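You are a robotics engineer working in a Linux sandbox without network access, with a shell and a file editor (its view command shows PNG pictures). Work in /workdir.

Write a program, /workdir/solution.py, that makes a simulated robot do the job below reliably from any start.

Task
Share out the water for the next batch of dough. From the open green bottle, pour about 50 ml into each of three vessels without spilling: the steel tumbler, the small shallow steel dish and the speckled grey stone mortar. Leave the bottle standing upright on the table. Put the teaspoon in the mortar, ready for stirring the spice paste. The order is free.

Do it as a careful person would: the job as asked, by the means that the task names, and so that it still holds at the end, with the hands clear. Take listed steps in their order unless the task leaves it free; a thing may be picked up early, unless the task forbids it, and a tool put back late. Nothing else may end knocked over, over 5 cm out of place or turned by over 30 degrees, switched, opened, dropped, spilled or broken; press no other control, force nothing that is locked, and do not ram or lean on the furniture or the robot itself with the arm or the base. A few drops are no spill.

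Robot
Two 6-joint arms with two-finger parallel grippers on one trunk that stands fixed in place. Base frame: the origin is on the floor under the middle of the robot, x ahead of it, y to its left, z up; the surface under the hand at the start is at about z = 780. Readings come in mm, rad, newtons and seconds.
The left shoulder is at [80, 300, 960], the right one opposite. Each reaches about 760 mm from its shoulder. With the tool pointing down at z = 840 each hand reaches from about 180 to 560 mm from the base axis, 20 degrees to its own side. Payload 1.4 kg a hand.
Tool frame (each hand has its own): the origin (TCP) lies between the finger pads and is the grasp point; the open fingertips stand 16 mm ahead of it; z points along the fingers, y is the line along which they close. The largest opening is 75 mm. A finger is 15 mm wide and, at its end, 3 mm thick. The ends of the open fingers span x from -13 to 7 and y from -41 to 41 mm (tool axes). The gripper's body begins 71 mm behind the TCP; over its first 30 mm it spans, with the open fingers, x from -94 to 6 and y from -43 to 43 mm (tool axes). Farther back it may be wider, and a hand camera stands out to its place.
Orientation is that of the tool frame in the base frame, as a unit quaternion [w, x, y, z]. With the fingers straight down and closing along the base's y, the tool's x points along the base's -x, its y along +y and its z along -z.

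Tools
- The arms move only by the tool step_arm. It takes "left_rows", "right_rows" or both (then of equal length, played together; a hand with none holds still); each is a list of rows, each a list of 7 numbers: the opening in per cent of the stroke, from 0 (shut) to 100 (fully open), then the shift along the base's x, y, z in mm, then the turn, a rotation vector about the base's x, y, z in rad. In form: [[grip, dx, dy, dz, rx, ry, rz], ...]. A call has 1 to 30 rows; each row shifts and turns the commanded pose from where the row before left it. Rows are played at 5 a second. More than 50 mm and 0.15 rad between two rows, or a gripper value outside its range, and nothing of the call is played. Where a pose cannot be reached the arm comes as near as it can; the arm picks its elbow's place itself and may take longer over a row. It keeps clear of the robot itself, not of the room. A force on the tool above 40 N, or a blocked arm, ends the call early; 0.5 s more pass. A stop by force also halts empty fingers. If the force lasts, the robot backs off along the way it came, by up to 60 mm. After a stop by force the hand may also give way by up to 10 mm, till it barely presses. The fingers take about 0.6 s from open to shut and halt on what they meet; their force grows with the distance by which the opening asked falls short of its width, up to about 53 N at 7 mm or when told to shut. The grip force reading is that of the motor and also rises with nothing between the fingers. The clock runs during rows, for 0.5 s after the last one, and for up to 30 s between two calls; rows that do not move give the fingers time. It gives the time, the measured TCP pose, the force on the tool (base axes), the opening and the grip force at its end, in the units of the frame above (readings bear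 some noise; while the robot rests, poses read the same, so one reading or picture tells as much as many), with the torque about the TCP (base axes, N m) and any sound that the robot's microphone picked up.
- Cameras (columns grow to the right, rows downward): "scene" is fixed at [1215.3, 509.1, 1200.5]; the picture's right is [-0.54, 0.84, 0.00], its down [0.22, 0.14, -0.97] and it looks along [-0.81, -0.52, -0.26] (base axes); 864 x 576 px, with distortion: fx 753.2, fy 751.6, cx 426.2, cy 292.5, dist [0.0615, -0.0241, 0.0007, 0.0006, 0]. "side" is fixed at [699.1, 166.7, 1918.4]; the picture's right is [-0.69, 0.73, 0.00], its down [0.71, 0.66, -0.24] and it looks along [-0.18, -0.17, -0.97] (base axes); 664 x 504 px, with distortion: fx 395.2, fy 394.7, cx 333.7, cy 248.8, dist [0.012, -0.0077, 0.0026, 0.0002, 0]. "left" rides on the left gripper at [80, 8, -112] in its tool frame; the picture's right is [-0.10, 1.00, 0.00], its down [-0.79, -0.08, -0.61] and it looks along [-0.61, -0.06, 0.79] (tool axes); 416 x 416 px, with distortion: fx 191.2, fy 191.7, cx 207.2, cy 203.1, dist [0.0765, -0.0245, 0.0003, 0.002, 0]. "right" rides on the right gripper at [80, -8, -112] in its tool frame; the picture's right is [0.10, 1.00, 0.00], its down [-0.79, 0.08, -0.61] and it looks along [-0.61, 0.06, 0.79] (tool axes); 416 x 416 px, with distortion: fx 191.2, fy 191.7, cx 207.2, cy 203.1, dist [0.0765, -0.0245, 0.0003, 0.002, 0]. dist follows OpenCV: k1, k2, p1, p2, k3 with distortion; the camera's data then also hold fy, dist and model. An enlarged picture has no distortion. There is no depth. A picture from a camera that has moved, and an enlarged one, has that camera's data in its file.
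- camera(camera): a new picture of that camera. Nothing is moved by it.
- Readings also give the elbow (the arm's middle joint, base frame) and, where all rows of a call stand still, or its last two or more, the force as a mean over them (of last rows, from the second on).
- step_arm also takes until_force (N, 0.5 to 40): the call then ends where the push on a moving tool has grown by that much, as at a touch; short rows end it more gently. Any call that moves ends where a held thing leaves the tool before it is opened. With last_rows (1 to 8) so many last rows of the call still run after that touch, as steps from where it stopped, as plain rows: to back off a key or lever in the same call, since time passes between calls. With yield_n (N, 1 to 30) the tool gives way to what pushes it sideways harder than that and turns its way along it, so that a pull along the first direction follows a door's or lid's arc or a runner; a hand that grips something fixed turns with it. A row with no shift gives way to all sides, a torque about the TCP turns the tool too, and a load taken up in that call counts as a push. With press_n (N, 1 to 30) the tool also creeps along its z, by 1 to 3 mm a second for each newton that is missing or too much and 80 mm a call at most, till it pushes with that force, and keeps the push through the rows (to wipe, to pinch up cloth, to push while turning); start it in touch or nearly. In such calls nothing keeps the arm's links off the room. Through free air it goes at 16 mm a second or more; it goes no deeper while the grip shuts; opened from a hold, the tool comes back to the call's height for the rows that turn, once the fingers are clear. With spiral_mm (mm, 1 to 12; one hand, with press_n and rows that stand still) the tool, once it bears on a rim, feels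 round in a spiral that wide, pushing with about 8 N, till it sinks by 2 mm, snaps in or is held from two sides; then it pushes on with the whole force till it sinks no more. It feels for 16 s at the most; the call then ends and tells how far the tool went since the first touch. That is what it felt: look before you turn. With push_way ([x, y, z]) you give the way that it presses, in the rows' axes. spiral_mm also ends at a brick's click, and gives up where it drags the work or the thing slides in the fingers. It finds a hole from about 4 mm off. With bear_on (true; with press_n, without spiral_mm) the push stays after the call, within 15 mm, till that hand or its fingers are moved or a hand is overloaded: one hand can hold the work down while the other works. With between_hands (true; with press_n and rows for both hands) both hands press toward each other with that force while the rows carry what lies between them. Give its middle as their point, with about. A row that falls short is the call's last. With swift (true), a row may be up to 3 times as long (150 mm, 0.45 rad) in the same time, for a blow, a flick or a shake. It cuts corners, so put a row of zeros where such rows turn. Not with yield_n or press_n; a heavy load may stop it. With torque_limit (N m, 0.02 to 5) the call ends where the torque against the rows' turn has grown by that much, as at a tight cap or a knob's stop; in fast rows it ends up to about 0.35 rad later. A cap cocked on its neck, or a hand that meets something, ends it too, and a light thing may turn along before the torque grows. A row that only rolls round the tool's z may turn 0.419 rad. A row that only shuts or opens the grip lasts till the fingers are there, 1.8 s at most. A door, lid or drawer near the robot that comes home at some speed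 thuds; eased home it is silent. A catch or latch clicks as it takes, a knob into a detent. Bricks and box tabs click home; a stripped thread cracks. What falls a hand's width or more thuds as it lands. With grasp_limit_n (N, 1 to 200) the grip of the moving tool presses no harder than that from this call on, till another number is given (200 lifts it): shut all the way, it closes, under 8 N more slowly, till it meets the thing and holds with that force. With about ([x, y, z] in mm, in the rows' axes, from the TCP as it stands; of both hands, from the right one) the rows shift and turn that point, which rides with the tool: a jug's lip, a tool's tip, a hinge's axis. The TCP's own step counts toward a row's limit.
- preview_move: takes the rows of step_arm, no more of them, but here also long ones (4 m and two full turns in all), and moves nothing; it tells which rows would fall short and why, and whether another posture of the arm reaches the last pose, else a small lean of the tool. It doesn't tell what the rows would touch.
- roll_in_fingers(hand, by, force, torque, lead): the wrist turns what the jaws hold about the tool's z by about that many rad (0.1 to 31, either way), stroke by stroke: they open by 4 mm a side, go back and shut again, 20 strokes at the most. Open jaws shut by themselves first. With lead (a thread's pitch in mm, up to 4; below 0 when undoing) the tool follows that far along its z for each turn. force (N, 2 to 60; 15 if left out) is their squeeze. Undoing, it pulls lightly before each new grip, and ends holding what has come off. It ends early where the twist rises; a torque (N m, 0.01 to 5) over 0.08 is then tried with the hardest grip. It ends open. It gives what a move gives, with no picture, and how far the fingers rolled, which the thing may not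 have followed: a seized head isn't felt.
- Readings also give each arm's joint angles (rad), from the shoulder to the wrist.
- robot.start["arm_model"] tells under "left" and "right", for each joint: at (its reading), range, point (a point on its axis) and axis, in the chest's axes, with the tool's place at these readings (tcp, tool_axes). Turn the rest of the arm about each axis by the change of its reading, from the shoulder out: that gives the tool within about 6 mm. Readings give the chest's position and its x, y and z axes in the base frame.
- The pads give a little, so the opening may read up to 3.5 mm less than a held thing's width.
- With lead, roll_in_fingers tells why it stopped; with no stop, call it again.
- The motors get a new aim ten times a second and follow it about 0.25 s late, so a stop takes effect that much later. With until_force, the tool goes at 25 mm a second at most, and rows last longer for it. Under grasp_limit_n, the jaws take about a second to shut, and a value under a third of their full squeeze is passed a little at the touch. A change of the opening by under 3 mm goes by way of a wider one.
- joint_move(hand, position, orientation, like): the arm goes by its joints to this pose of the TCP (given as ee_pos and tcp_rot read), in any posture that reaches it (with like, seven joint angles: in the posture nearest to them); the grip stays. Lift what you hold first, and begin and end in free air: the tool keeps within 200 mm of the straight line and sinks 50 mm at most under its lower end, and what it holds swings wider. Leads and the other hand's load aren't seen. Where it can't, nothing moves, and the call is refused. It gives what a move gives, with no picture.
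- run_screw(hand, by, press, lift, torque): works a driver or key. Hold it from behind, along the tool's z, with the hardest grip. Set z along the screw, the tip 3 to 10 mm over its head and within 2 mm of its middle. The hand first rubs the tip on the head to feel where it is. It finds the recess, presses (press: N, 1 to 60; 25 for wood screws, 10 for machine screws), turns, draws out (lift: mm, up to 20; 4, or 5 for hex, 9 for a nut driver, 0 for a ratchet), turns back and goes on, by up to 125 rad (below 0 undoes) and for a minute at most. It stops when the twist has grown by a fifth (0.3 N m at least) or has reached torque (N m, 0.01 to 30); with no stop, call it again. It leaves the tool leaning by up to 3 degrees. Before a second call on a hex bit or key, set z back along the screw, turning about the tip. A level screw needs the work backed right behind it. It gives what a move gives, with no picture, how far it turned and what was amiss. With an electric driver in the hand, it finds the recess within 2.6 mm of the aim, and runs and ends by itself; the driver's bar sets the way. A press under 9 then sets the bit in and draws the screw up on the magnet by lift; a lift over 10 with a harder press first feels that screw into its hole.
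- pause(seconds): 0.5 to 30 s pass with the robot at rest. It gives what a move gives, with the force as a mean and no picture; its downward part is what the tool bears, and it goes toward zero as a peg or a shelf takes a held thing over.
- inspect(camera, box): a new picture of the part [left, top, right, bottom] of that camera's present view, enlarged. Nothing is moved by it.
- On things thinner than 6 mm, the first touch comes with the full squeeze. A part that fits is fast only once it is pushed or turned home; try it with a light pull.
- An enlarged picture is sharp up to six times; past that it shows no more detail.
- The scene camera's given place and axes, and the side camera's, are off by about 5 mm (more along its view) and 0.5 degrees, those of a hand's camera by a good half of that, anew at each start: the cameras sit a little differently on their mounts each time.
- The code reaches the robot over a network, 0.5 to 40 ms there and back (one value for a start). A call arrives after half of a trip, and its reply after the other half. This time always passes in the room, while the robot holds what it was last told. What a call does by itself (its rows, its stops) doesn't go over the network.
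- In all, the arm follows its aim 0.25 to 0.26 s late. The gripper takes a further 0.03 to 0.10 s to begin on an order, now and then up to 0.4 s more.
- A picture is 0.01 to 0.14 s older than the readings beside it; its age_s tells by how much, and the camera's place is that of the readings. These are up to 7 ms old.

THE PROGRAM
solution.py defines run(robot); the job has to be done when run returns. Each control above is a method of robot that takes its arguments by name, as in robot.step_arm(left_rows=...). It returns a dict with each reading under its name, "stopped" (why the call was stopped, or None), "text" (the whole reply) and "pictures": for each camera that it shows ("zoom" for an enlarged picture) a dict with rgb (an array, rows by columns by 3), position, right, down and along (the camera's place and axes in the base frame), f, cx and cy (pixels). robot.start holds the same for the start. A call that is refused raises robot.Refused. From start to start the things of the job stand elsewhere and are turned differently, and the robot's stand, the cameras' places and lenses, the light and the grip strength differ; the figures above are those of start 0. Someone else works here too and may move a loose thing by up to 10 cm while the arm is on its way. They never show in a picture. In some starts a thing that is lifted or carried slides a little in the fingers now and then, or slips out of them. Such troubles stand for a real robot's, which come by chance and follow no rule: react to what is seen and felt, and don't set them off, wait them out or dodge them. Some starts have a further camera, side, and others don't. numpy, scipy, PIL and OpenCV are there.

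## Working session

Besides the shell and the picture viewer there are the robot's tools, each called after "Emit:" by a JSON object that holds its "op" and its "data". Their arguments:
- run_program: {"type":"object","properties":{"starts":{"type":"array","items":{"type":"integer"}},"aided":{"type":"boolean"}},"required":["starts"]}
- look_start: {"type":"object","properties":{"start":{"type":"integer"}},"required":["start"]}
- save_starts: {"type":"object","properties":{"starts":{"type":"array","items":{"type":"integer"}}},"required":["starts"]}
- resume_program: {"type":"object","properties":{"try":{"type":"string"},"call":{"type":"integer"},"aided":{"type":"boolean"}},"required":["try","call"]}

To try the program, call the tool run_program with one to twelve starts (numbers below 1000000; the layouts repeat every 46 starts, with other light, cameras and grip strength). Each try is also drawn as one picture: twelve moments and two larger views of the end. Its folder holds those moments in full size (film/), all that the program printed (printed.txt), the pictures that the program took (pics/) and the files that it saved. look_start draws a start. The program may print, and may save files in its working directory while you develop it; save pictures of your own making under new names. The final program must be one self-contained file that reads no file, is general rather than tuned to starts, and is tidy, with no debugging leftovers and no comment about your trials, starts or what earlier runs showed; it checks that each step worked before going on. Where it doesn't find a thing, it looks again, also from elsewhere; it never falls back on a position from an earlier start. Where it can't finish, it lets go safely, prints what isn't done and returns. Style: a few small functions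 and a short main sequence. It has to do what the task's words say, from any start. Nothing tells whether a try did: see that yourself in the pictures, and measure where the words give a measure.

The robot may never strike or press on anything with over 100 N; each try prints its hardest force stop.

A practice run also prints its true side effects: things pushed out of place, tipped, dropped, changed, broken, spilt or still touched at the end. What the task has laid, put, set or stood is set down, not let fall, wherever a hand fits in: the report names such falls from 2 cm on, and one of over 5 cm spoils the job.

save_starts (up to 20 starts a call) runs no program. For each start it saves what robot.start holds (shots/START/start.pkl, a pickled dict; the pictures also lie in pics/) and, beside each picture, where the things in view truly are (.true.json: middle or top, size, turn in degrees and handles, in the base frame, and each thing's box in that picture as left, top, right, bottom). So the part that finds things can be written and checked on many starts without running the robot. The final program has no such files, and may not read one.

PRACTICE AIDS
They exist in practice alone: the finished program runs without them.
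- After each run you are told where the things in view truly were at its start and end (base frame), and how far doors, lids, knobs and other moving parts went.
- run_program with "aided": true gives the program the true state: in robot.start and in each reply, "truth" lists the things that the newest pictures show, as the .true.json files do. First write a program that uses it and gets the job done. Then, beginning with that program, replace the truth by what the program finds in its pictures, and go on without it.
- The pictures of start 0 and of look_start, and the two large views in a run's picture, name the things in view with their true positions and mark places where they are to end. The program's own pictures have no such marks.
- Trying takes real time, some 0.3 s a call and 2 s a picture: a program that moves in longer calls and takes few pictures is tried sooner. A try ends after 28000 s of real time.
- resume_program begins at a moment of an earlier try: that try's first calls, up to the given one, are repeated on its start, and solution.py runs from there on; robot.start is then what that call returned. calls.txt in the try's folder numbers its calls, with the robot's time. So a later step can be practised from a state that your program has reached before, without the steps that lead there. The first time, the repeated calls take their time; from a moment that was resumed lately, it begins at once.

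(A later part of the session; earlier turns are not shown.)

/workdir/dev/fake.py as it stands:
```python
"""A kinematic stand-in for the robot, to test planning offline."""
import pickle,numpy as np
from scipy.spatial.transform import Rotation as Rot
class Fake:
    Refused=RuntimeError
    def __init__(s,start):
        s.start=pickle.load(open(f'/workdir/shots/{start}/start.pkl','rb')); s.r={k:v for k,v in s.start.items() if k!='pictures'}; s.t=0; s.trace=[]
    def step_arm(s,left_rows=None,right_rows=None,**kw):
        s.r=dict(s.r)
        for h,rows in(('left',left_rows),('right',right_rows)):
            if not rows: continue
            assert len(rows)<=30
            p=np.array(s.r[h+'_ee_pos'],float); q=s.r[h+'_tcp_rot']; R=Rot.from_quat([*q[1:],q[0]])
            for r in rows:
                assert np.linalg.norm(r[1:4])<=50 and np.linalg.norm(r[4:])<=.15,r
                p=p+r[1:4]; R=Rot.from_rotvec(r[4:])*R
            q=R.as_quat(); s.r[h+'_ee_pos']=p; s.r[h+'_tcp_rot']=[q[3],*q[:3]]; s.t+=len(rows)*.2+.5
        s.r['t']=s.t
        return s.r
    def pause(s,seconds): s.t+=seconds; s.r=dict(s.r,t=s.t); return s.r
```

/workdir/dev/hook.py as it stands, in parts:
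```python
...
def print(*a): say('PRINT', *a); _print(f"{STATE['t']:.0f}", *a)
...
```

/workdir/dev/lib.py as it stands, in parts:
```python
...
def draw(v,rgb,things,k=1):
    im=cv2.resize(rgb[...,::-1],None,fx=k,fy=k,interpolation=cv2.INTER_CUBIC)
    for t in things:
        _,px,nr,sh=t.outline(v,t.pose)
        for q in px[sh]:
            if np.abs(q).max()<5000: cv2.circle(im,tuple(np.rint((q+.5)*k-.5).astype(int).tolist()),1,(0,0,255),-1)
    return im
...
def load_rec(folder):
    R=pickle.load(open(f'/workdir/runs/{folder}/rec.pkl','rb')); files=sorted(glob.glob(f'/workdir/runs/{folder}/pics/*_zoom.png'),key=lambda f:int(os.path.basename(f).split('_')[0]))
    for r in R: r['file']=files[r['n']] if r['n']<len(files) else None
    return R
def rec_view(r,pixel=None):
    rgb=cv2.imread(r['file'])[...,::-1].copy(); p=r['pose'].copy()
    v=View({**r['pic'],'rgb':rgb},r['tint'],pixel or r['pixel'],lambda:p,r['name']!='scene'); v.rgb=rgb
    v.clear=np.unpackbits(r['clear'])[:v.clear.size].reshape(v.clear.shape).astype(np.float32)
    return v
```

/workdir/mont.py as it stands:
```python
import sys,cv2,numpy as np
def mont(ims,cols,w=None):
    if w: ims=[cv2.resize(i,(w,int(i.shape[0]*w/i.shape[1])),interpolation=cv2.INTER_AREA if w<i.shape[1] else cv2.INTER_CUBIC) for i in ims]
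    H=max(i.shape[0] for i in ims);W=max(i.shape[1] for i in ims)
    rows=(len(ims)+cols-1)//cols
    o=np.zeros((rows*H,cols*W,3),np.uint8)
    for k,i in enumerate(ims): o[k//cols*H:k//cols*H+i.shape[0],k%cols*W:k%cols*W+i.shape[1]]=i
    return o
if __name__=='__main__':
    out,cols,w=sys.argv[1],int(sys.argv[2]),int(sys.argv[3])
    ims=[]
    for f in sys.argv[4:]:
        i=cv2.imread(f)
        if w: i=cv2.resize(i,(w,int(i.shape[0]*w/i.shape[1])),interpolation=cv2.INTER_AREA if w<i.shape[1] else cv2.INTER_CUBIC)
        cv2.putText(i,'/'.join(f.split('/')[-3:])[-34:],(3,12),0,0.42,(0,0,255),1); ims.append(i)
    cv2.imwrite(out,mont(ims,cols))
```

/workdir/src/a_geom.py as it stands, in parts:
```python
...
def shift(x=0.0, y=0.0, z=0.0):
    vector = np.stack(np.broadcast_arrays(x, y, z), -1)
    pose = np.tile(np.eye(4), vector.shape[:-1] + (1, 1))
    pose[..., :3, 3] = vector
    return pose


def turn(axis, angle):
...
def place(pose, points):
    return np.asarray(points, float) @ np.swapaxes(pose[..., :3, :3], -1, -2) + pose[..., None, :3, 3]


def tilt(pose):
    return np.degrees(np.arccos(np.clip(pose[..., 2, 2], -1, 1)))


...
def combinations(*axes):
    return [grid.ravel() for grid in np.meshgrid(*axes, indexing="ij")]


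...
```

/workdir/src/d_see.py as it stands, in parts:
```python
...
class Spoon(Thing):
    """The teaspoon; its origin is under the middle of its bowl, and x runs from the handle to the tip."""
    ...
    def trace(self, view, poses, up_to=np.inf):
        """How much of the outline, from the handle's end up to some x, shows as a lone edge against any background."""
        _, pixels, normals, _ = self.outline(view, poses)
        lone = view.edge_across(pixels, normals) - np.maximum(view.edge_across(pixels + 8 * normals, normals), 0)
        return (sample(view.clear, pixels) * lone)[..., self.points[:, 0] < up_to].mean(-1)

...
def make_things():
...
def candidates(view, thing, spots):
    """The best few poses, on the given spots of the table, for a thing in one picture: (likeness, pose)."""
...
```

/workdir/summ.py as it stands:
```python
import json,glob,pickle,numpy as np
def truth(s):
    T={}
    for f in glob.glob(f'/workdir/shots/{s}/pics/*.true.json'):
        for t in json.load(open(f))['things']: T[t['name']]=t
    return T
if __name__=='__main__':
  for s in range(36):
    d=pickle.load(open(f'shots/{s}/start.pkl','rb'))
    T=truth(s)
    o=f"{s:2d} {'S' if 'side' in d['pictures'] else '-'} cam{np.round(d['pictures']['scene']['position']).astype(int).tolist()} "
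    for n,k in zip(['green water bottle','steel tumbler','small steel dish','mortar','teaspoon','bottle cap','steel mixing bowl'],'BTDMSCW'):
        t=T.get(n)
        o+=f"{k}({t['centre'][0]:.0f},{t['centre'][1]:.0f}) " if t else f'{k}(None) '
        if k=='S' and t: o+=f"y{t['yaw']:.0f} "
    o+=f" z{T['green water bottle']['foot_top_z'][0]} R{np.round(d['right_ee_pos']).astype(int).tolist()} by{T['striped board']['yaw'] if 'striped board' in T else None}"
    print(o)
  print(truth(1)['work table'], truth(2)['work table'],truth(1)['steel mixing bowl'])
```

```bash
cd /workdir && for s in 46 18 2; do echo == $s; awk '/examine.* spoon /{f=1} f' runs/013_start$s/log.txt | grep -v "^[0-9]*    [a-z]" | cut -c1-175 | sed 's/ z \[.*//; s/bias.*call/call/; s/bias.*//' | head -75; done
```

```text
== 46
340 examine 4.9 spoon [ 310.3 -418.4  787. ] tilt 0.0 yaw 90 votes 1.46 true [298.0, -422.0, 787.0] yaw 89.0 tilt 0
342   settle r [ 309.6 -469.4  849.9] err(tool) [-1.2 -0.5 -0.9] [-0.1 -0.3 -0.2] 
342 examine 0.3 spoon [ 311.  -418.2  787. ] tilt 0.0 yaw 90 votes 1.51 true [298.0, -422.0, 787.0] yaw 89.0 tilt 0
346   jaws r 40.0 29.4 [ 309.8 -468.5  847.4] err(tool) [ 0.1 -0.6  1.3] [ 0.2 -0.  -0.1] call 269
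347   settle r [ 310.5 -467.3  809.6] err(tool) [ 0.9 -0.6 -1.1] [ 0.1 -0.2 -0.1] 
350   jaws r 0 0.0 [ 309.  -465.   808.5] err(tool) [  8.   -2.2 -18.7] [0.2 1.  0.3] call 272
352 PRINT spoon: the fingers missed the spoon
354   jaws r 100 74.7 [ 310.4 -464.4  876.8] err(tool) [ 1.4 -0.7  8.2] [0.1 0.9 0.3] call 275
359   jaws l 100 74.9 [ 292.9  461.6 1196.7] err(tool) [-0.1  0.1 -1.2] [ 0.3 -0.3 -0.2] call 278
363   settle r [ 314.3 -467.3  875.5] err(tool) [ 0.9  3.2 -1. ] [-0.5  0.1 -0.1] 
363 examine 63.9 spoon [ 306.5 -482.   787. ] tilt 0.0 yaw 87 votes 0.85 true [294.0, -484.0, 787.0] yaw 88.0 tilt 18
363 PRINT spoon: the spoon has been moved
367   jaws r 100 74.7 [ 314.2 -467.1  875.5] err(tool) [ 1.   3.1 -0.8] [-0.5  0.1 -0.1] call 284
371   jaws l 100 74.9 [ 292.8  461.7 1196.6] err(tool) [-0.   0.2 -1.2] [ 0.2 -0.2 -0.3] call 287
376   settle r [ 305.2 -531.7  874.2] err(tool) [-0.1  1.   0.1] [ 0.1 -0.2 -0. ] 
376 examine 0.9 spoon [ 306.6 -481.1  787. ] tilt 0.0 yaw 87 votes 0.83 true [294.0, -484.0, 787.0] yaw 88.0 tilt 18
378   settle r [ 304.  -530.   849.9] err(tool) [ 0.8 -0.2 -0.4] [ 0.1  0.  -0.2] 
378 examine 0.2 spoon [ 306.9 -481.2  787. ] tilt 0.0 yaw 87 votes 0.83 true [294.0, -484.0, 787.0] yaw 88.0 tilt 18
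382   jaws r 40.0 29.8 [ 303.1 -529.6  847.1] err(tool) [ 0.5 -1.2  2.4] [ 0.4  0.2 -0.2] call 296
383   settle r [ 304.2 -530.6  809.3] err(tool) [ 0.4 -0.3 -0.9] [-0.  -0.1 -0.1] 
386   jaws r 0 7.6 [ 305.  -531.8  796.9] err(tool) [ 1.1  0.5 -8.6] [-0.3 -0.2 -0.2] call 299
388 lift_spoon right 36
396   settle r [ 515.3 -468.5  999.1] err(tool) [-1.7 -1.3  0.7] [-0.1 -0.1 -0. ] 
396 examine 4.5 mortar [ 465.8 -431.1  823.8] tilt 0.0 votes 0.56 true [457.0, -432.0, 825.0] yaw -164.0 tilt 0
396   slid by [-1.2  1.5] 3.9 score [78. 99.]
400   settle r [ 511.9 -468.3  999.5] err(tool) [-1.6  1.1  0.6] [-0.  -0.4 -0.2] 
404   settle r [ 510.1 -468.8  922. ] err(tool) [ 0.8 -0.4  1.8] [ 0.2  0.  -0.1] 
407   jaws r 40.0 29.8 [ 509.6 -468.5  905.6] err(tool) [-1.2 -0.5 -1.2] [ 0.  -0.3  0. ] call 316
410   jaws r 100 74.1 [ 492.8 -454.5 1026.9] err(tool) [ 4.1 -0.5  7. ] [ 0.3  0.6 -0.4] call 318
410 in mortar True true [484.0, -460.0, 858.0] yaw 142.0 tilt 52
420 PRINT real 1303 LrN Lr 184 m 166 m 133 t 111 t 82 d 36 Sr in=True
== 18
362 examine 2.7 spoon [ 273.7 -234.1  787. ] tilt 0.0 yaw -1 votes 1.23 true [283.0, -236.0, 787.0] yaw -2.0 tilt 0
364   settle r [ 240.  -235.3  851.6] err(tool) [-2.1 -1.9 -2.8] [ 0.2 -0.5  0.5] 
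364 examine 2.0 spoon [ 273.  -232.7  787. ] tilt 0.0 yaw -5 votes 0.38 true [314.0, -183.0, 787.0] yaw 5.0 tilt 13
366   jaws r 40.0 30.1 [ 239.3 -235.5  850.4] err(tool) [-1.7 -2.1 -1.5] [ 0.2 -0.3  0.2] call 257
368   settle r [ 236.6 -230.1  807.9] err(tool) [ 0.1 -0.7  0.5] [ 0.1  0.  -0.2] 
372   jaws r 0 0.1 [ 238.9 -229.1  793.3] err(tool) [  0.4   0.6 -10.2] [-0.1 -0.1  0.3] call 262
374 PRINT spoon: the fingers missed the spoon
376   jaws r 100 75.1 [ 233.5 -229.4  879.7] err(tool) [ 2.1 -0.3  5.3] [0.2 0.8 0.2] call 265
381   jaws l 100 75.1 [ 290.7  469.4 1210.4] err(tool) [-1.1 -0.6  2.2] [ 0.3 -0.4 -0.3] call 268
398   settle r [ 236.3 -229.2  874.6] err(tool) [ 0.6  0.2 -0.1] [-0.2 -0.2  0.1] 
398 examine 70.3 spoon [ 306.9 -179.2  787. ] tilt 0.0 yaw 5 votes 0.52 true [314.0, -183.0, 787.0] yaw 5.0 tilt 13
398 PRINT spoon: the spoon has been moved
401   jaws r 100 75.1 [ 236.2 -229.2  874.6] err(tool) [ 0.7  0.2 -0.1] [-0.2 -0.2  0.1] call 274
405   jaws l 100 75.1 [ 290.4  469.4 1211.2] err(tool) [-1.7 -0.4  1.6] [ 0.3 -0.6 -0.3] call 277
422   settle r [ 269.1 -182.5  872.3] err(tool) [ 1.1 -0.1  2.4] [-0.1  0.4  0.3] 
422 examine 1.4 spoon [ 305.8 -179.2  787. ] tilt 0.0 yaw 6 votes 1.24 true [314.0, -183.0, 787.0] yaw 5.0 tilt 13
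424   settle r [ 271.  -182.7  850.2] err(tool) [-1.1  0.1 -1.2] [-0.  -0.   0.2] 
424 examine 0.6 spoon [ 305.8 -179.2  787. ] tilt 0.0 yaw 6 votes 1.24 true [314.0, -183.0, 787.0] yaw 5.0 tilt 13
427   jaws r 40.0 30.1 [ 270.9 -182.4  850.2] err(tool) [-0.9  0.2 -1.2] [0.1 0.  0.1] call 286
428   settle r [ 270.3 -182.4  809.7] err(tool) [-0.4  0.9 -1.5] [-0.1 -0.2  0.3] 
432   jaws r 0 7.1 [ 271.  -181.7  794.2] err(tool) [  1.2   1.5 -10.9] [-0.2  0.2  0.2] call 290
434 lift_spoon right 15
439   settle r [325.4 -67.9 807.6] err(tool) [ 0.5 -0.1  0.9] [ 0.2  0.1 -0.3] 
442   jaws r 40.0 29.6 [319.  -70.6 795.9] err(tool) [ 3.5 -7.1 -6.7] [1.5 1.2 0.1] call 296
445   jaws r 100 74.8 [323.  -70.6 867.1] err(tool) [-2.2 -3.3  7. ] [1.2 0.2 0.4] call 298
452   settle r [318.7 -57.6 873.9] err(tool) [0.2 0.7 0.5] [-0.2  0.1  0.1] 
452 examine 11.6 spoon [ 335.1 -100.8  787. ] tilt 0.0 yaw -63 votes 0.88 true [345.0, -102.0, 787.0] yaw -62.0 tilt 18
455   settle r [313.6 -56.  849.1] err(tool) [-0.  -0.8  0.2] [ 0.1  0.3 -0.1] 
455 examine 0.3 spoon [ 334.9 -100.8  787. ] tilt 0.0 yaw -64 votes 0.87 true [345.0, -102.0, 787.0] yaw -62.0 tilt 18
459   jaws r 40.0 29.3 [313.6 -56.2 849.2] err(tool) [-0.2 -1.   0.3] [ 0.1  0.3 -0.1] call 308
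460   settle r [311.9 -57.7 806.8] err(tool) [0.5 1.4 1.7] [-0.4  0.1 -0.2] 
464   jaws r 0 7.6 [315.6 -53.9 797. ] err(tool) [ 1.3 -3.7 -8.6] [0.8 0.4 0. ] call 312
466 PRINT spoon: the right arm was stopped (stopped in row 6 (right hand): the held thing left the tool; the commanded pose is now the measured one)
468   jaws r 100 74.9 [311.2 -58.2 873.7] err(tool) [-0.   0.2  0.1] [0. 0. 0.] call 315
472   jaws l 100 75.1 [ 290.2  469.7 1212. ] err(tool) [-2.3 -0.   1.3] [ 0.2 -0.5 -0.1] call 318
480   settle r [312.  -56.9 872.8] err(tool) [-0.1  1.   1.5] [-0.5 -0.1  0. ] 
480 examine 39.9 spoon [366.2 -97.5 787. ] tilt 0.0 yaw -52 votes 0.79 true [364.0, -99.0, 785.0] yaw -55.0 tilt 150
480 PRINT spoon: the spoon has been moved
483   jaws r 100 74.9 [316.6 -54.8 873.7] err(tool) [-0.1  0.5  1.2] [-0.4 -0.1 -0.1] call 326
487   jaws l 100 75.1 [ 290.4  469.4 1212.2] err(tool) [-2.3 -0.   1.3] [ 0.2 -0.5 -0.1] call 329
493   settle r [337.3 -60.2 873.4] err(tool) [2.3 0.2 1.5] [-0.1  0.   0.1] 
493 examine 2.7 spoon [366.2 -95.1 787. ] tilt 0.0 yaw -52 votes 0.81 true [364.0, -99.0, 785.0] yaw -55.0 tilt 150
496   settle r [335.2 -58.8 847.5] err(tool) [1.4 1.8 2.3] [-0.3  0.3 -0.2] 
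496 examine 4.4 spoon [364.2 -91.3 787. ] tilt 0.0 yaw -52 votes 0.74 true [364.0, -99.0, 785.0] yaw -55.0 tilt 150
500   jaws r 40.0 29.9 [336.1 -58.3 848. ] err(tool) [1.4 1.9 2.2] [-0.2  0.2 -0.2] call 339
504   settle r [332.9 -52.  805.9] err(tool) [-1.1  0.3  2.2] [-0.2  0.  -0.1] 
507   jaws r 0 8.4 [338.2 -46.  799.1] err(tool) [  0.6  -7.9 -10.7] [ 1.8 -0.   0.5] call 345
508 lift_spoon right 36
520   settle r [ 480.6 -266.8  998.3] err(tool) [ 1.1  0.3 -0.4] [ 0.   0.1 -0.2] 
520 examine 3.8 mortar [ 458.4 -215.2  823.8] tilt 0.0 votes 0.54 true [468.0, -213.0, 825.0] yaw 7.0 tilt 0
520   slid by [10.2 -6.2] -2.3 score [44. 93.]
524   settle r [ 484.1 -282.4  997.7] err(tool) [0.6 1.2 1.7] [0.2 0.2 0.3] 
527   settle r [ 483.  -282.8  924.1] err(tool) [-0.1 -0.   0.6] [-0.1 -0.  -0.1] 
529   jaws r 40.0 30.1 [ 482.9 -281.3  906.1] err(tool) [-0.1  0.5 -1.9] [-0.7  0.4  0.3] call 361
533   jaws r 100 75.0 [ 501.9 -258.3 1049.8] err(tool) [-8.2 27.5 -3.8] [-6.9 -0.6  4.9] call 363
533 in mortar True true [475.0, -251.0, 860.0] yaw 112.0 tilt 130
543 PRINT real 1523 Ll 182 m 161 m 141 m 132 t 108 t 81 d 36 Sr Sr in=True
== 2
327 examine 1.7 spoon [ 667.1 -367.4  787. ] tilt 0.0 yaw -134 votes 1.26 true [677.0, -366.0, 787.0] yaw -135.0 tilt 0
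330   settle r [ 665.2 -364.8  849. ] err(tool) [-1.5 -1.  -0. ] [ 0.1 -0.4 -0.1] 
330 examine 0.4 spoon [ 667.4 -367.6  787. ] tilt 0.0 yaw -134 votes 1.14 true [677.0, -366.0, 787.0] yaw -135.0 tilt 0
333   jaws r 40.0 29.6 [ 664.2 -364.5  848. ] err(tool) [-0.6 -0.5  0.1] [-0.2 -0.5 -0.3] call 252
334   settle r [ 664.  -364.7  806.4] err(tool) [ 0.6 -0.3  0.1] [-0.2 -0.2 -0.1] 
338   jaws r 0 2.0 [ 668.2 -364.8  794.2] err(tool) [-7.9 -1.7 -2.2] [-0.1 -1.6 -0.6] call 256
340 lift_spoon right 64
346   settle r [271.9  43.1 804.8] err(tool) [1.4 0.2 1.6] [0. 0. 0.] 
349   jaws r 40.0 29.9 [279.9  49.7 795.8] err(tool) [-9.9 -9.1 -1.9] [ 1.6 -1.6 -1.6] call 262
351   jaws r 100 74.6 [270.1  41.1 862.1] err(tool) [8.7 2.3 6.6] [-0.5  0.5  0.2] call 264
358   settle r [262.5  90.7 874.2] err(tool) [-1.6  1.2  1.3] [-0.1  0.1 -0.5] 
358 examine 22.6 spoon [282.2  39.5 787. ] tilt 0.0 yaw -64 votes 0.85 true [289.0, 41.0, 787.0] yaw -63.0 tilt 18
361   settle r [263.5  80.9 847.9] err(tool) [ 0.6 -1.4  2.6] [-0.2  0.2 -0. ] 
361 examine 2.4 spoon [280.5  41.4 787. ] tilt 0.0 yaw -63 votes 0.88 true [289.0, 41.0, 787.0] yaw -63.0 tilt 18
364   jaws r 40.0 30.2 [262.2  79.5 848.6] err(tool) [1.1 0.3 2.1] [-0.2  0.3 -0.5] call 274
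367   settle r [259.9  82.7 810. ] err(tool) [-0.2 -0.2 -0.5] [ 0.1 -0.1 -0.2] 
370   jaws r 0 7.6 [257.2  80.6 797.6] err(tool) [ 0.5  3.3 -8.1] [-0.6  0.2 -0. ] call 279
372 lift_spoon right 33
385   settle r [ 782.6 -377.6 1011.9] err(tool) [ 1.8  3.4 -1. ] [-0.6  0.3 -0.2] 
385 examine 3.4 mortar [ 778.9 -404.   823.8] tilt 0.0 votes 0.52 true [788.0, -402.0, 825.0] yaw 144.0 tilt 0
385   slid by [1.4 1. ] -0.9 score [128. 149.]
388   settle r [ 785.9 -378.7 1015.9] err(tool) [-0.1  0.2 -1. ] [-0.2  0.2 -0. ] 
392   settle r [ 787.2 -378.4  938. ] err(tool) [2.4 0.9 0.9] [0.1 0.1 0.1] 
394   jaws r 40.0 29.8 [ 788.4 -378.7  937.2] err(tool) [-16.2  -3.6  -1. ] [ 0.6 -1.5 -0.4] call 296
398   jaws r 100 75.0 [ 753.8 -382.4 1031.6] err(tool) [-0.1  1.5  1.2] [ 0.4 -0.2  0.2] call 298
398 in mortar False true [816.0, -377.0, 857.0] yaw -131.0 tilt 50
398 PRINT spoon: the spoon is not to be seen in the mortar
402   jaws r 100 75.0 [ 753.6 -382.4 1032.5] err(tool) [-1.1  1.3  0.6] [ 0.3 -0.4  0.1] call 302
406   jaws l 100 75.0 [ 528.3   26.8 1130.7] err(tool) [-1.6 -1.9 -3.1] [-0.6 -0.4  0.4] call 305
406 in mortar False true [816.0, -377.0, 857.0] yaw -131.0 tilt 50
488 survey bottle [392.1 132.5 906.8] tilt 0.0 votes 9.03 true [400.0, 133.0, 907.0] yaw 142.0 tilt 0
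488 survey tumbler [627.7 -34.4 827. ] tilt 0.0 votes 4.80 true [636.0, -33.0, 828.0] yaw 24.0 tilt 0
488 survey mortar [ 777.7 -405.5  823.8] tilt 0.0 votes 2.76 true [788.0, -402.0, 825.0] yaw 144.0 tilt 0
488 survey dish [405.1 -37.8 795. ] tilt 0.0 votes 7.43 true [414.0, -37.0, 795.0] yaw -69.0 tilt 0
488 survey spoon [649.3 343.5 787. ] tilt 0.0 yaw -114 votes 0.96 true [816.0, -377.0, 857.0] yaw -131.0 tilt 50
488 PRINT spoon: no hand can get at the spoon
518   jaws r 100 75.0 [ 282.3 -463.3 1206. ] err(tool) [-5.5  0.4 -6. ] [ 0.  -0.9 -0. ] call 348
521   jaws l 100 75.0 [ 288.5  465.7 1194.6] err(tool) [ 1.8  0.7 -0.5] [-0.   0.4  0. ] call 350
521 PRINT spoon: no hand can get at the spoon
524   jaws r 100 75.0 [ 282.3 -463.3 1206. ] err(tool) [-5.5  0.4 -6. ] [ 0.  -0.9 -0. ] call 352
526   jaws l 100 75.0 [ 288.5  465.6 1194.6] err(tool) [ 1.9  0.6 -0.5] [-0.   0.4  0. ] call 354
526 PRINT spoon: no hand can get at the spoon
529   jaws r 100 75.0 [ 282.2 -463.4 1206. ] err(tool) [-5.5  0.3 -6. ] [ 0.  -0.9 -0. ] call 356
531   jaws l 100 75.0 [ 288.5  465.6 1194.5] err(tool) [ 2.   0.6 -0.5] [-0.   0.4  0. ] call 358
531 PRINT spoon: no hand can get at the spoon
534   jaws r 100 75.0 [ 282.2 -463.4 1206. ] err(tool) [-5.5  0.3 -6. ] [ 0.  -0.9 -0. ] call 360
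536   jaws l 100 75.0 [ 288.5  465.6 1194.5] err(tool) [ 2.   0.6 -0.5] [-0.   0.4  0. ] call 362
536 PRINT spoon: no hand can get at the spoon
536 PRINT Not done: spoon
536 PRINT real 1455 Lr 179 m 164 m 133 t 105 t 81 d 36 d 26 Sr Sr in=False in=False
```

```bash
cd /workdir && cat > dev/t_inm2.py <<'E'
from lib import *
spoon=Spoon(); files=[]
for folder in sorted(glob.glob('/workdir/runs/'+sys.argv[1])):
    name=os.path.basename(folder); R=load_rec(name)
    G={}
    for r in R:
        if r['by'][-1]=='spoon_in_mortar': G.setdefault(round(r['t']/3),[]).append(r)
    for k,rs in G.items():
        views=[rec_view(r) for r in rs]; M=rs[0]['things']['mortar']
        heading, rim, skew, slope = combinations(range(0, 360, 3), (44, 48, 52), range(-30, 31, 6), range(40, 65, 4))
        poses = M @ turn("z", heading) @ shift(-rim, 0, 88) @ turn("z", skew) @ turn("y", slope) @ shift(63, 0, -7)
        S=np.array([spoon.trace(v,poses,-45) for v in views]); sec=np.sort(S,0)[-2] if len(S)>1 else S[0]; b=sec.argmax()
        print(name,rs[0]['t'],[r['name'] for r in rs],'second',sec.max().round(2),S[:,b],'each max',S.max(1),'sum',S.sum(0).max().round(2),rs[0]['truth']['teaspoon']['centre'][2])
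        if len(sys.argv)>2:
            for v,r in zip(views,rs):
                spoon.pose=poses[b]; f=f'/workdir/v/im_{len(files)}.png'; cv2.imwrite(f,draw(v,v.rgb,[spoon])); files.append(f)
if files: mont('/workdir/v/a.png',files[:12],3,500) if False else os.system('cd /workdir; python3 mont.py v/a.png 3 500 '+' '.join(files[:12]))
E
python3 dev/t_inm2.py '01[23]*'; python3 dev/t_inm2.py '013_start2' 1 >/dev/null
```

```text
012_start1 351.0 ['scene', 'right', 'left'] second 0.56 [0.35 0.56 0.77] each max [0.65 0.65 0.8 ] sum 1.67 855.0
012_start2 322.2 ['scene', 'right'] second 0.0 [0.03 0.  ] each max [0.28 0.  ] sum 0.28 8.0
012_start35 344.9 ['scene', 'right'] second 0.08 [0.09 0.08] each max [0.3  0.12] sum 0.29 7.0
013_start17 560.7 ['scene', 'right', 'left'] second 0.63 [0.63 0.64 0.14] each max [0.73 0.72 0.53] sum 1.55 856.0
013_start18 532.8 ['scene', 'right', 'left'] second 0.64 [ 0.66 -0.26  0.64] each max [0.8  0.58 0.7 ] sum 1.05 860.0
013_start2 397.8 ['scene', 'left'] second 0.23 [0.23 0.41] each max [0.29 0.7 ] sum 0.71 857.0
013_start2 406.5 ['scene', 'left'] second 0.27 [0.27 0.32] each max [0.28 0.69] sum 0.7 857.0
013_start28 439.8 ['scene', 'right', 'left'] second 0.33 [0.09 0.52 0.33] each max [0.24 0.72 0.34] sum 0.94 856.0
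013_start3 495.0 ['scene', 'right', 'left'] second 0.51 [0.   0.57 0.51] each max [0.44 0.72 0.6 ] sum 1.4 855.0
013_start33 401.7 ['scene', 'right', 'left'] second 0.54 [ 0.54  0.73 -0.26] each max [0.65 0.91 0.27] sum 1.23 854.0
013_start35 458.6 ['scene', 'right', 'left'] second 0.52 [0.26 0.55 0.52] each max [0.4  0.61 0.64] sum 1.38 859.0
013_start46 410.1 ['scene', 'right', 'left'] second 0.68 [0.7  0.68 0.29] each max [0.79 0.75 0.7 ] sum 1.68 858.0
```

View /workdir/v/a.png

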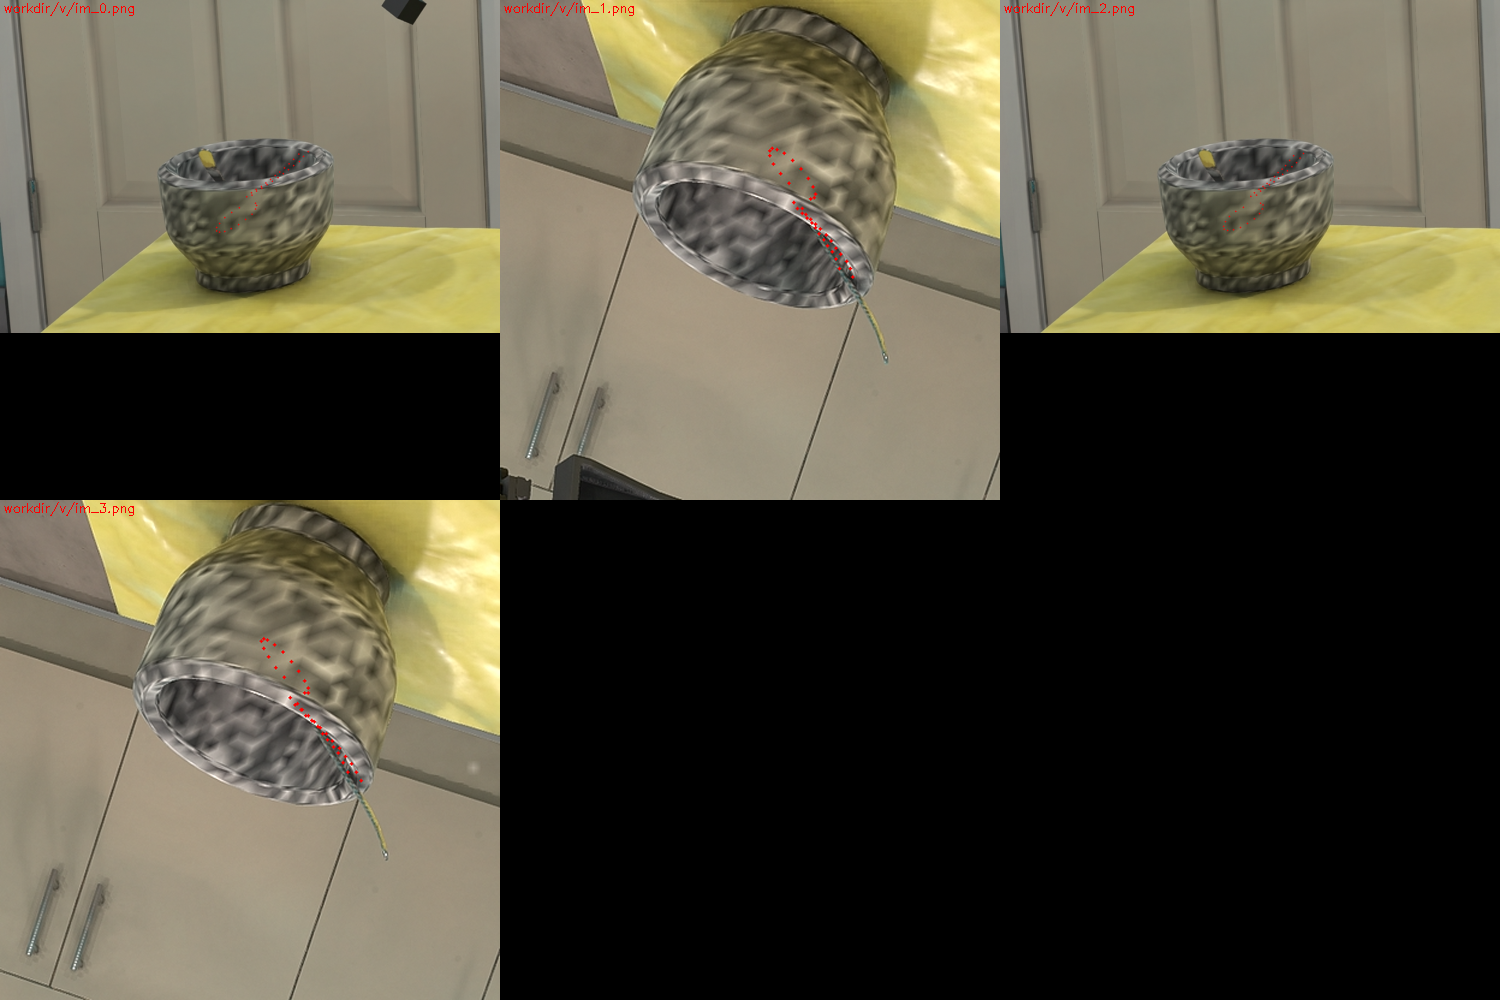

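```bash
cd /workdir && cat > dev/t_inm3.py <<'E'
from lib import *
spoon=Spoon()
heading, rim, skew, slope = combinations(range(0, 360, 3), (44, 48, 52), range(-30, 31, 6), range(40, 65, 4))
L=turn("z", heading) @ shift(-rim, 0, 88) @ turn("z", skew) @ turn("y", slope) @ shift(63, 0, -7)
for folder in sorted(glob.glob('/workdir/runs/01[23]*')):
    name=os.path.basename(folder); R=load_rec(name); out=[]
    neg=[r for r in R if r['by'][-2:]==['lower_spoon','examine']]+[r for r in R if r['by'][-2:]==['tip','examine_grip'] and r['tools'].get(r['name'],(0,None))[1] is None][:2]
    for r in neg:
        v=rec_view(r); out.append(f"{r['name'][0]}{spoon.trace(v,r['things']['mortar']@L,-45).max():.2f}/{spoon.trace(v,r['things']['mortar']@L,-65).max():.2f}")
    out.append('| pos')
    for r in [r for r in R if r['by'][-1]=='spoon_in_mortar']:
        v=rec_view(r); out.append(f"{r['name'][0]}{spoon.trace(v,r['things']['mortar']@L,-45).max():.2f}/{spoon.trace(v,r['things']['mortar']@L,-65).max():.2f}")
    print(name,*out,flush=True)
E
python3 dev/t_inm3.py
```

```text
012_start1 s0.28/0.33 l0.46/0.56 s0.19/0.23 r0.68/0.69 | pos s0.65/0.76 r0.65/0.74 l0.80/0.80
012_start2 s0.28/0.30 l0.39/0.46 | pos s0.28/0.35 r0.00/0.00
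012_start35 s0.36/0.31 l0.12/0.15 | pos s0.30/0.44 r0.12/0.13
012_start46 s0.25/0.23 l0.13/0.13 | pos
013_start17 s0.38/0.47 l0.28/0.37 s0.34/0.44 r0.49/0.47 | pos s0.73/0.78 r0.72/0.80 l0.53/0.56
013_start18 s0.21/0.23 l0.44/0.44 s0.18/0.28 r0.68/0.71 | pos s0.80/0.86 r0.58/0.61 l0.70/0.70
013_start2 s0.29/0.36 l0.32/0.36 s0.27/0.31 l0.19/0.23 | pos s0.29/0.31 l0.70/0.71 s0.28/0.31 l0.69/0.72
013_start28 s0.21/0.24 l0.23/0.27 s0.18/0.22 l0.16/0.19 | pos s0.24/0.29 r0.72/0.74 l0.34/0.44
013_start3 s0.38/0.38 l0.32/0.37 s0.30/0.40 l0.18/0.13 | pos s0.44/0.52 r0.72/0.77 l0.60/0.66
013_start33 s0.51/0.64 l0.34/0.39 s0.55/0.67 l0.32/0.29 | pos s0.65/0.76 r0.91/0.90 l0.27/0.32
013_start35 s0.31/0.33 l0.26/0.26 s0.23/0.23 l0.13/0.18 | pos s0.40/0.47 r0.61/0.79 l0.64/0.72
013_start46 s0.24/0.30 l0.31/0.34 s0.26/0.27 l0.24/0.29 | pos s0.79/0.83 r0.75/0.80 l0.70/0.70
```

```bash
cd /workdir && sed -n '/^1[01][0-9] /,/^23[0-9] /p' runs/013_start17/log.txt | grep -v "^[0-9]*    [a-z]" | cut -c1-260 | sed 's/bias.*call/call/; s/bias.*//' | head -60; for r in runs/013*; do echo $r $(grep " grip " $r/log.txt | grep -o "| [a-z]* .* votes [0-9.]*" | awk '{printf "%s%s ", substr($2,1,1), $NF}'); done
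```

```text
101   settle l [349.7 125.9 982.1] err(tool) [-2.3 -2.2  0.2] [ 0.1 -0.3  0.1] 
101 examine 3.7 bottle [424.4 127.3 906.8] tilt 0.0 votes 0.65 true [429.0, 130.0, 907.0] yaw -166.0 tilt 0 z [780.0, 1034.0] off [-0.1 -0.1  0.1  0.6 -0.3  0.4]
104   settle l [353.4 126.7 901.9] err(tool) [-2.1 -0.6  0.4] [ 0.1 -0.4 -0.1] 
104 examine 2.5 bottle [422.7 125.5 906.8] tilt 0.0 votes 1.28 true [429.0, 130.0, 907.0] yaw -166.0 tilt 0 z [780.0, 1034.0] off [-0.1 -0.1  0.1  0.4 -0.3  0.5]
106   settle l [372.1 126.  897.2] err(tool) [ 0.4  0.5 -1.9] [ 0.1  0.  -0.3] 
106 examine 0.4 bottle [422.3 125.8 906.8] tilt 0.0 votes 0.90 true [429.0, 130.0, 907.0] yaw -166.0 tilt 0 z [780.0, 1034.0] off [-0.1 -0.1  0.1  0.3 -0.3  0.5]
108   settle l [392.4 126.7 894. ] err(tool) [ 1.5  0.9 -1. ] [ 0.2  0.1 -0.3] 
108 examine 0.6 bottle [422.  126.2 906.8] tilt 0.0 votes 0.51 true [429.0, 130.0, 907.0] yaw -166.0 tilt 0 z [780.0, 1034.0] off [-0.1 -0.1  0.1  0.3 -0.3  0.5]
111   settle l [392.3 126.8 894.1] err(tool) [ 1.3  0.6 -0.7] [ 0.1  0.1 -0.4] 
113   settle l [409.7 126.  893.4] err(tool) [ 0.2 -0.3  0.7] [0.1 0.  0.3] 
115   settle l [424.5 126.  891.6] err(tool) [ 0.5 -0.2 -0.4] [-0.1  0.   0.3] 
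116   jaws l 0 72.7 [424.5 125.9 891.3] err(tool) [ 0.8 -0.3 -0.4] [0.1 0.2 0.3] call 81
119 PRINT mortar: the left arm was stopped (stopped in row 6 (left hand): the held thing left the tool; the commanded pose is now the measured one)
121   jaws r 100 74.8 [ 286.3 -464.8 1196.7] err(tool) [ 2.5 -0.9  0.1] [ 0.3  0.6 -0.4] call 84
124   jaws l 100 75.0 [ 426.5  129.4 1016.6] err(tool) [-0.1  0.2  0.5] [-0.2  0.5  0.2] call 87
128   jaws l 100 75.0 [ 350.9  129.3 1095.1] err(tool) [9.2 0.9 0.7] [0.  1.5 1.1] call 89
134   settle l [354.9 132.1 981.2] err(tool) [-1.4 -0.7  0.8] [ 0.1 -0.3 -0. ] 
134 examine 6.9 bottle [418.7 133.9 906.8] tilt 0.0 votes 0.68 true [425.0, 137.0, 907.0] yaw -158.0 tilt 0 z [780.0, 1034.0] off [-0.1 -0.   0.1  0.4 -0.2  0.5]
137   settle l [345.5 134.3 903.1] err(tool) [-3.   0.4 -1.9] [ 0.2 -0.3  0.1] 
137 examine 0.9 bottle [418.6 133.  906.8] tilt 0.0 votes 1.29 true [425.0, 137.0, 907.0] yaw -158.0 tilt 0 z [780.0, 1034.0] off [-0.1 -0.   0.2  0.3 -0.4  0.4]
141   settle l [369.9 133.2 899.8] err(tool) [-2.3  0.2 -0.2] [ 0.  -0.5 -0.5] 
141 examine 0.7 bottle [418.7 133.7 906.8] tilt 0.0 votes 0.89 true [425.0, 137.0, 907.0] yaw -158.0 tilt 0 z [780.0, 1034.0] off [-0.1 -0.   0.2  0.2 -0.4  0.4]
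145   settle l [390.7 134.  893.9] err(tool) [1.4 0.2 1. ] [-0.1 -0.   0.3] 
145 examine 0.4 bottle [418.2 133.8 906.8] tilt 0.0 votes 0.47 true [425.0, 137.0, 907.0] yaw -158.0 tilt 0 z [780.0, 1034.0] off [-0.1 -0.   0.2  0.2 -0.4  0.4]
149   settle l [390.8 133.6 896.4] err(tool) [-1.2 -0.1  1.3] [ 0.1 -0.2 -0. ] 
151   settle l [405.  134.6 891.7] err(tool) [ 2.   0.8 -0. ] [-0.   0.3  0.4] 
152   settle l [420.8 134.2 893.4] err(tool) [-1.3  0.5 -0.5] [-0.  -0.4 -0.1] 
153   jaws l 0 71.6 [421.3 133.9 892.9] err(tool) [-0.9  0.2  0. ] [-0.1 -0.3  0.1] call 113
157   settle l [ 420.6  134.3 1022.3] err(tool) [-0.2  0.6 -0.6] [ 0.  -0.   0.3] 
165   settle l [ 541.9   88.9 1100.2] err(tool) [ 1.8 -0.6 -0.7] [-0.1  0.4  0.4] 
165   slid by [-1.9  0.2] 5.5 score [196. 232.]
165 grip bottle [ 536.2   90.3 1115.4] tilt 1.58 slide [ 0.3 -3.3] 1.2 true [546.0, 90.0, 1112.0] yaw -173.0 tilt 1 z [984.0, 1240.0] | 
165   level None 47.5
165   level right 47.5
165 GAUGE 180.8 eq tilt 91.87 call 124
178   settle l [ 507.6 -145.3 1038.4] err(tool) [-0.2 -0.3  1.7] [0.6 0.3 0.4] 
180   settle l [ 502.6 -149.5  984.9] err(tool) [ 2.  -0.1 -0.4] [0.5 0.  0.1] 
180   slid by [9.6 6.1] -2.8 score [149. 225.]
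184 PRINT mortar: the mortar is not where it was
186   jaws r 100 74.8 [ 447.7 -216.5 1123.3] err(tool) [-1.2  0.4  3.5] [-0.   0.4 -0.1] call 136
209 survey spoon [361.6   0.1 787. ] tilt 0.0 yaw 130 votes 1.16 true [369.0, 6.0, 787.0] yaw 131.0 tilt 0 z [780.0, 794.0]
209 survey dish [426.  350.3 795. ] tilt 0.0 votes 1.65 true [433.0, 354.0, 795.0] yaw 157.0 tilt 0 z [780.0, 811.0]
209 survey mortar [576.8 -13.9 823.8] tilt 0.0 votes 1.04 true [581.0, -10.0, 825.0] yaw -54.0 tilt 0 z [780.0, 870.0]
209 survey tumbler [634.1 374.3 827. ] tilt 0.0 votes 0.92 true [639.0, 379.0, 828.0] yaw -101.0 tilt 0 z [780.0, 875.0]
232   settle l [ 487.9 -130.9 1038.4] err(tool) [ 1.9 -1.1  1. ] [0.5 0.1 0.1] 
runs/013_start17 m0.58 m0.37 m0.28 m0.30 t0.46 t0.47 t0.41 t0.39 d0.74 d0.87 d0.69
runs/013_start18 m0.74 m0.52 m0.81 m0.51 m0.50 m0.45 t0.51 t0.42 t0.50 t0.50 d1.20 d1.12
runs/013_start2 m0.44 m0.35 m0.53 m0.43 t1.10 t1.13 t1.05 t1.12 d1.44 d1.25 d1.46 d1.16
runs/013_start28 m0.47 m0.58 m0.59 m0.62 m0.67 m0.61 t0.69 t0.76 t1.09 t0.79 d1.64 d1.42
runs/013_start3 m0.54 m0.52 m0.59 m0.58 t0.85 t0.91 t0.76 t0.70 t0.71 d1.31 d1.19 d1.35 d1.23
runs/013_start33 m0.45 m0.46 m0.49 m0.45 m0.47 m0.45 t0.52 t0.27 t0.53 t0.29 d0.83 d0.85 d1.18 d0.82
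runs/013_start35 m0.26 m0.29 m0.25 m0.17 m0.35 m0.23 t1.10 t1.18 t1.16 t1.12 d1.53 d1.57
runs/013_start46 m0.26 m0.31 m0.33 m0.32 t1.25 t1.30 t1.38 t1.36 d1.04 d1.36
```

```bash
cd /workdir && cat > dev/t_mort.py <<'E'
from lib import *
th=make_things(); m=th['mortar']; files=[]
for name,ks in (('013_start17',(0,)),('013_start35',(3,)),('013_start46',(0,))):
    R=load_rec(name); L=[r for r in R if r['by'][-2:]==['tip','examine_grip'] and r['tools'].get(r['name'],(0,None))[1] is None and tilt([T@B for T,B,_ in r['tools'].values() if B is not None][0])<90.5]
    for k in ks:
        for r in L[2*k:2*k+2]:
            v=rec_view(r); m.pose=r['things']['mortar']
            c=candidates(v,m,place(m.pose,np.c_[tuple(combinations(range(-20,21,2),range(-20,21,2),[0]))]))
            print(name,r['t'],r['name'],v.pixel,[(round(s,2),(p-m.pose)[:2,3]) for s,p in c])
            if c: m.pose=c[0][1]
            im=draw(v,v.rgb,[m]); st=cv2.cvtColor((v.stuff['stone']*v.clear*200+v.clear*50).astype(np.uint8),cv2.COLOR_GRAY2BGR)
            for x in(im,st):
                f=f'/workdir/v/im_{len(files)}.png'; cv2.imwrite(f,x); files.append(f)
os.system('cd /workdir; python3 mont.py v/a.png 4 420 '+' '.join(files[:12]))
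E
python3 dev/t_mort.py
```

```text
013_start17 180.1 scene 1.7018214434293493 []
013_start17 180.1 right 1.2618302450224925 [(np.float64(0.31), array([-6.,  2.]))]
013_start35 143.8 scene 1.71044400599495 []
013_start35 143.8 left 1.2508341250392137 [(np.float64(0.42), array([  8., -10.])), (np.float64(0.32), array([ 8., -2.]))]
013_start46 135.2 scene 1.7027012978769682 [(np.float64(0.41), array([2., 0.])), (np.float64(0.25), array([-16., -20.]))]
013_start46 135.2 left 1.2528684233142366 [(np.float64(0.31), array([-10.,   4.])), (np.float64(0.29), array([-6., 20.]))]
```

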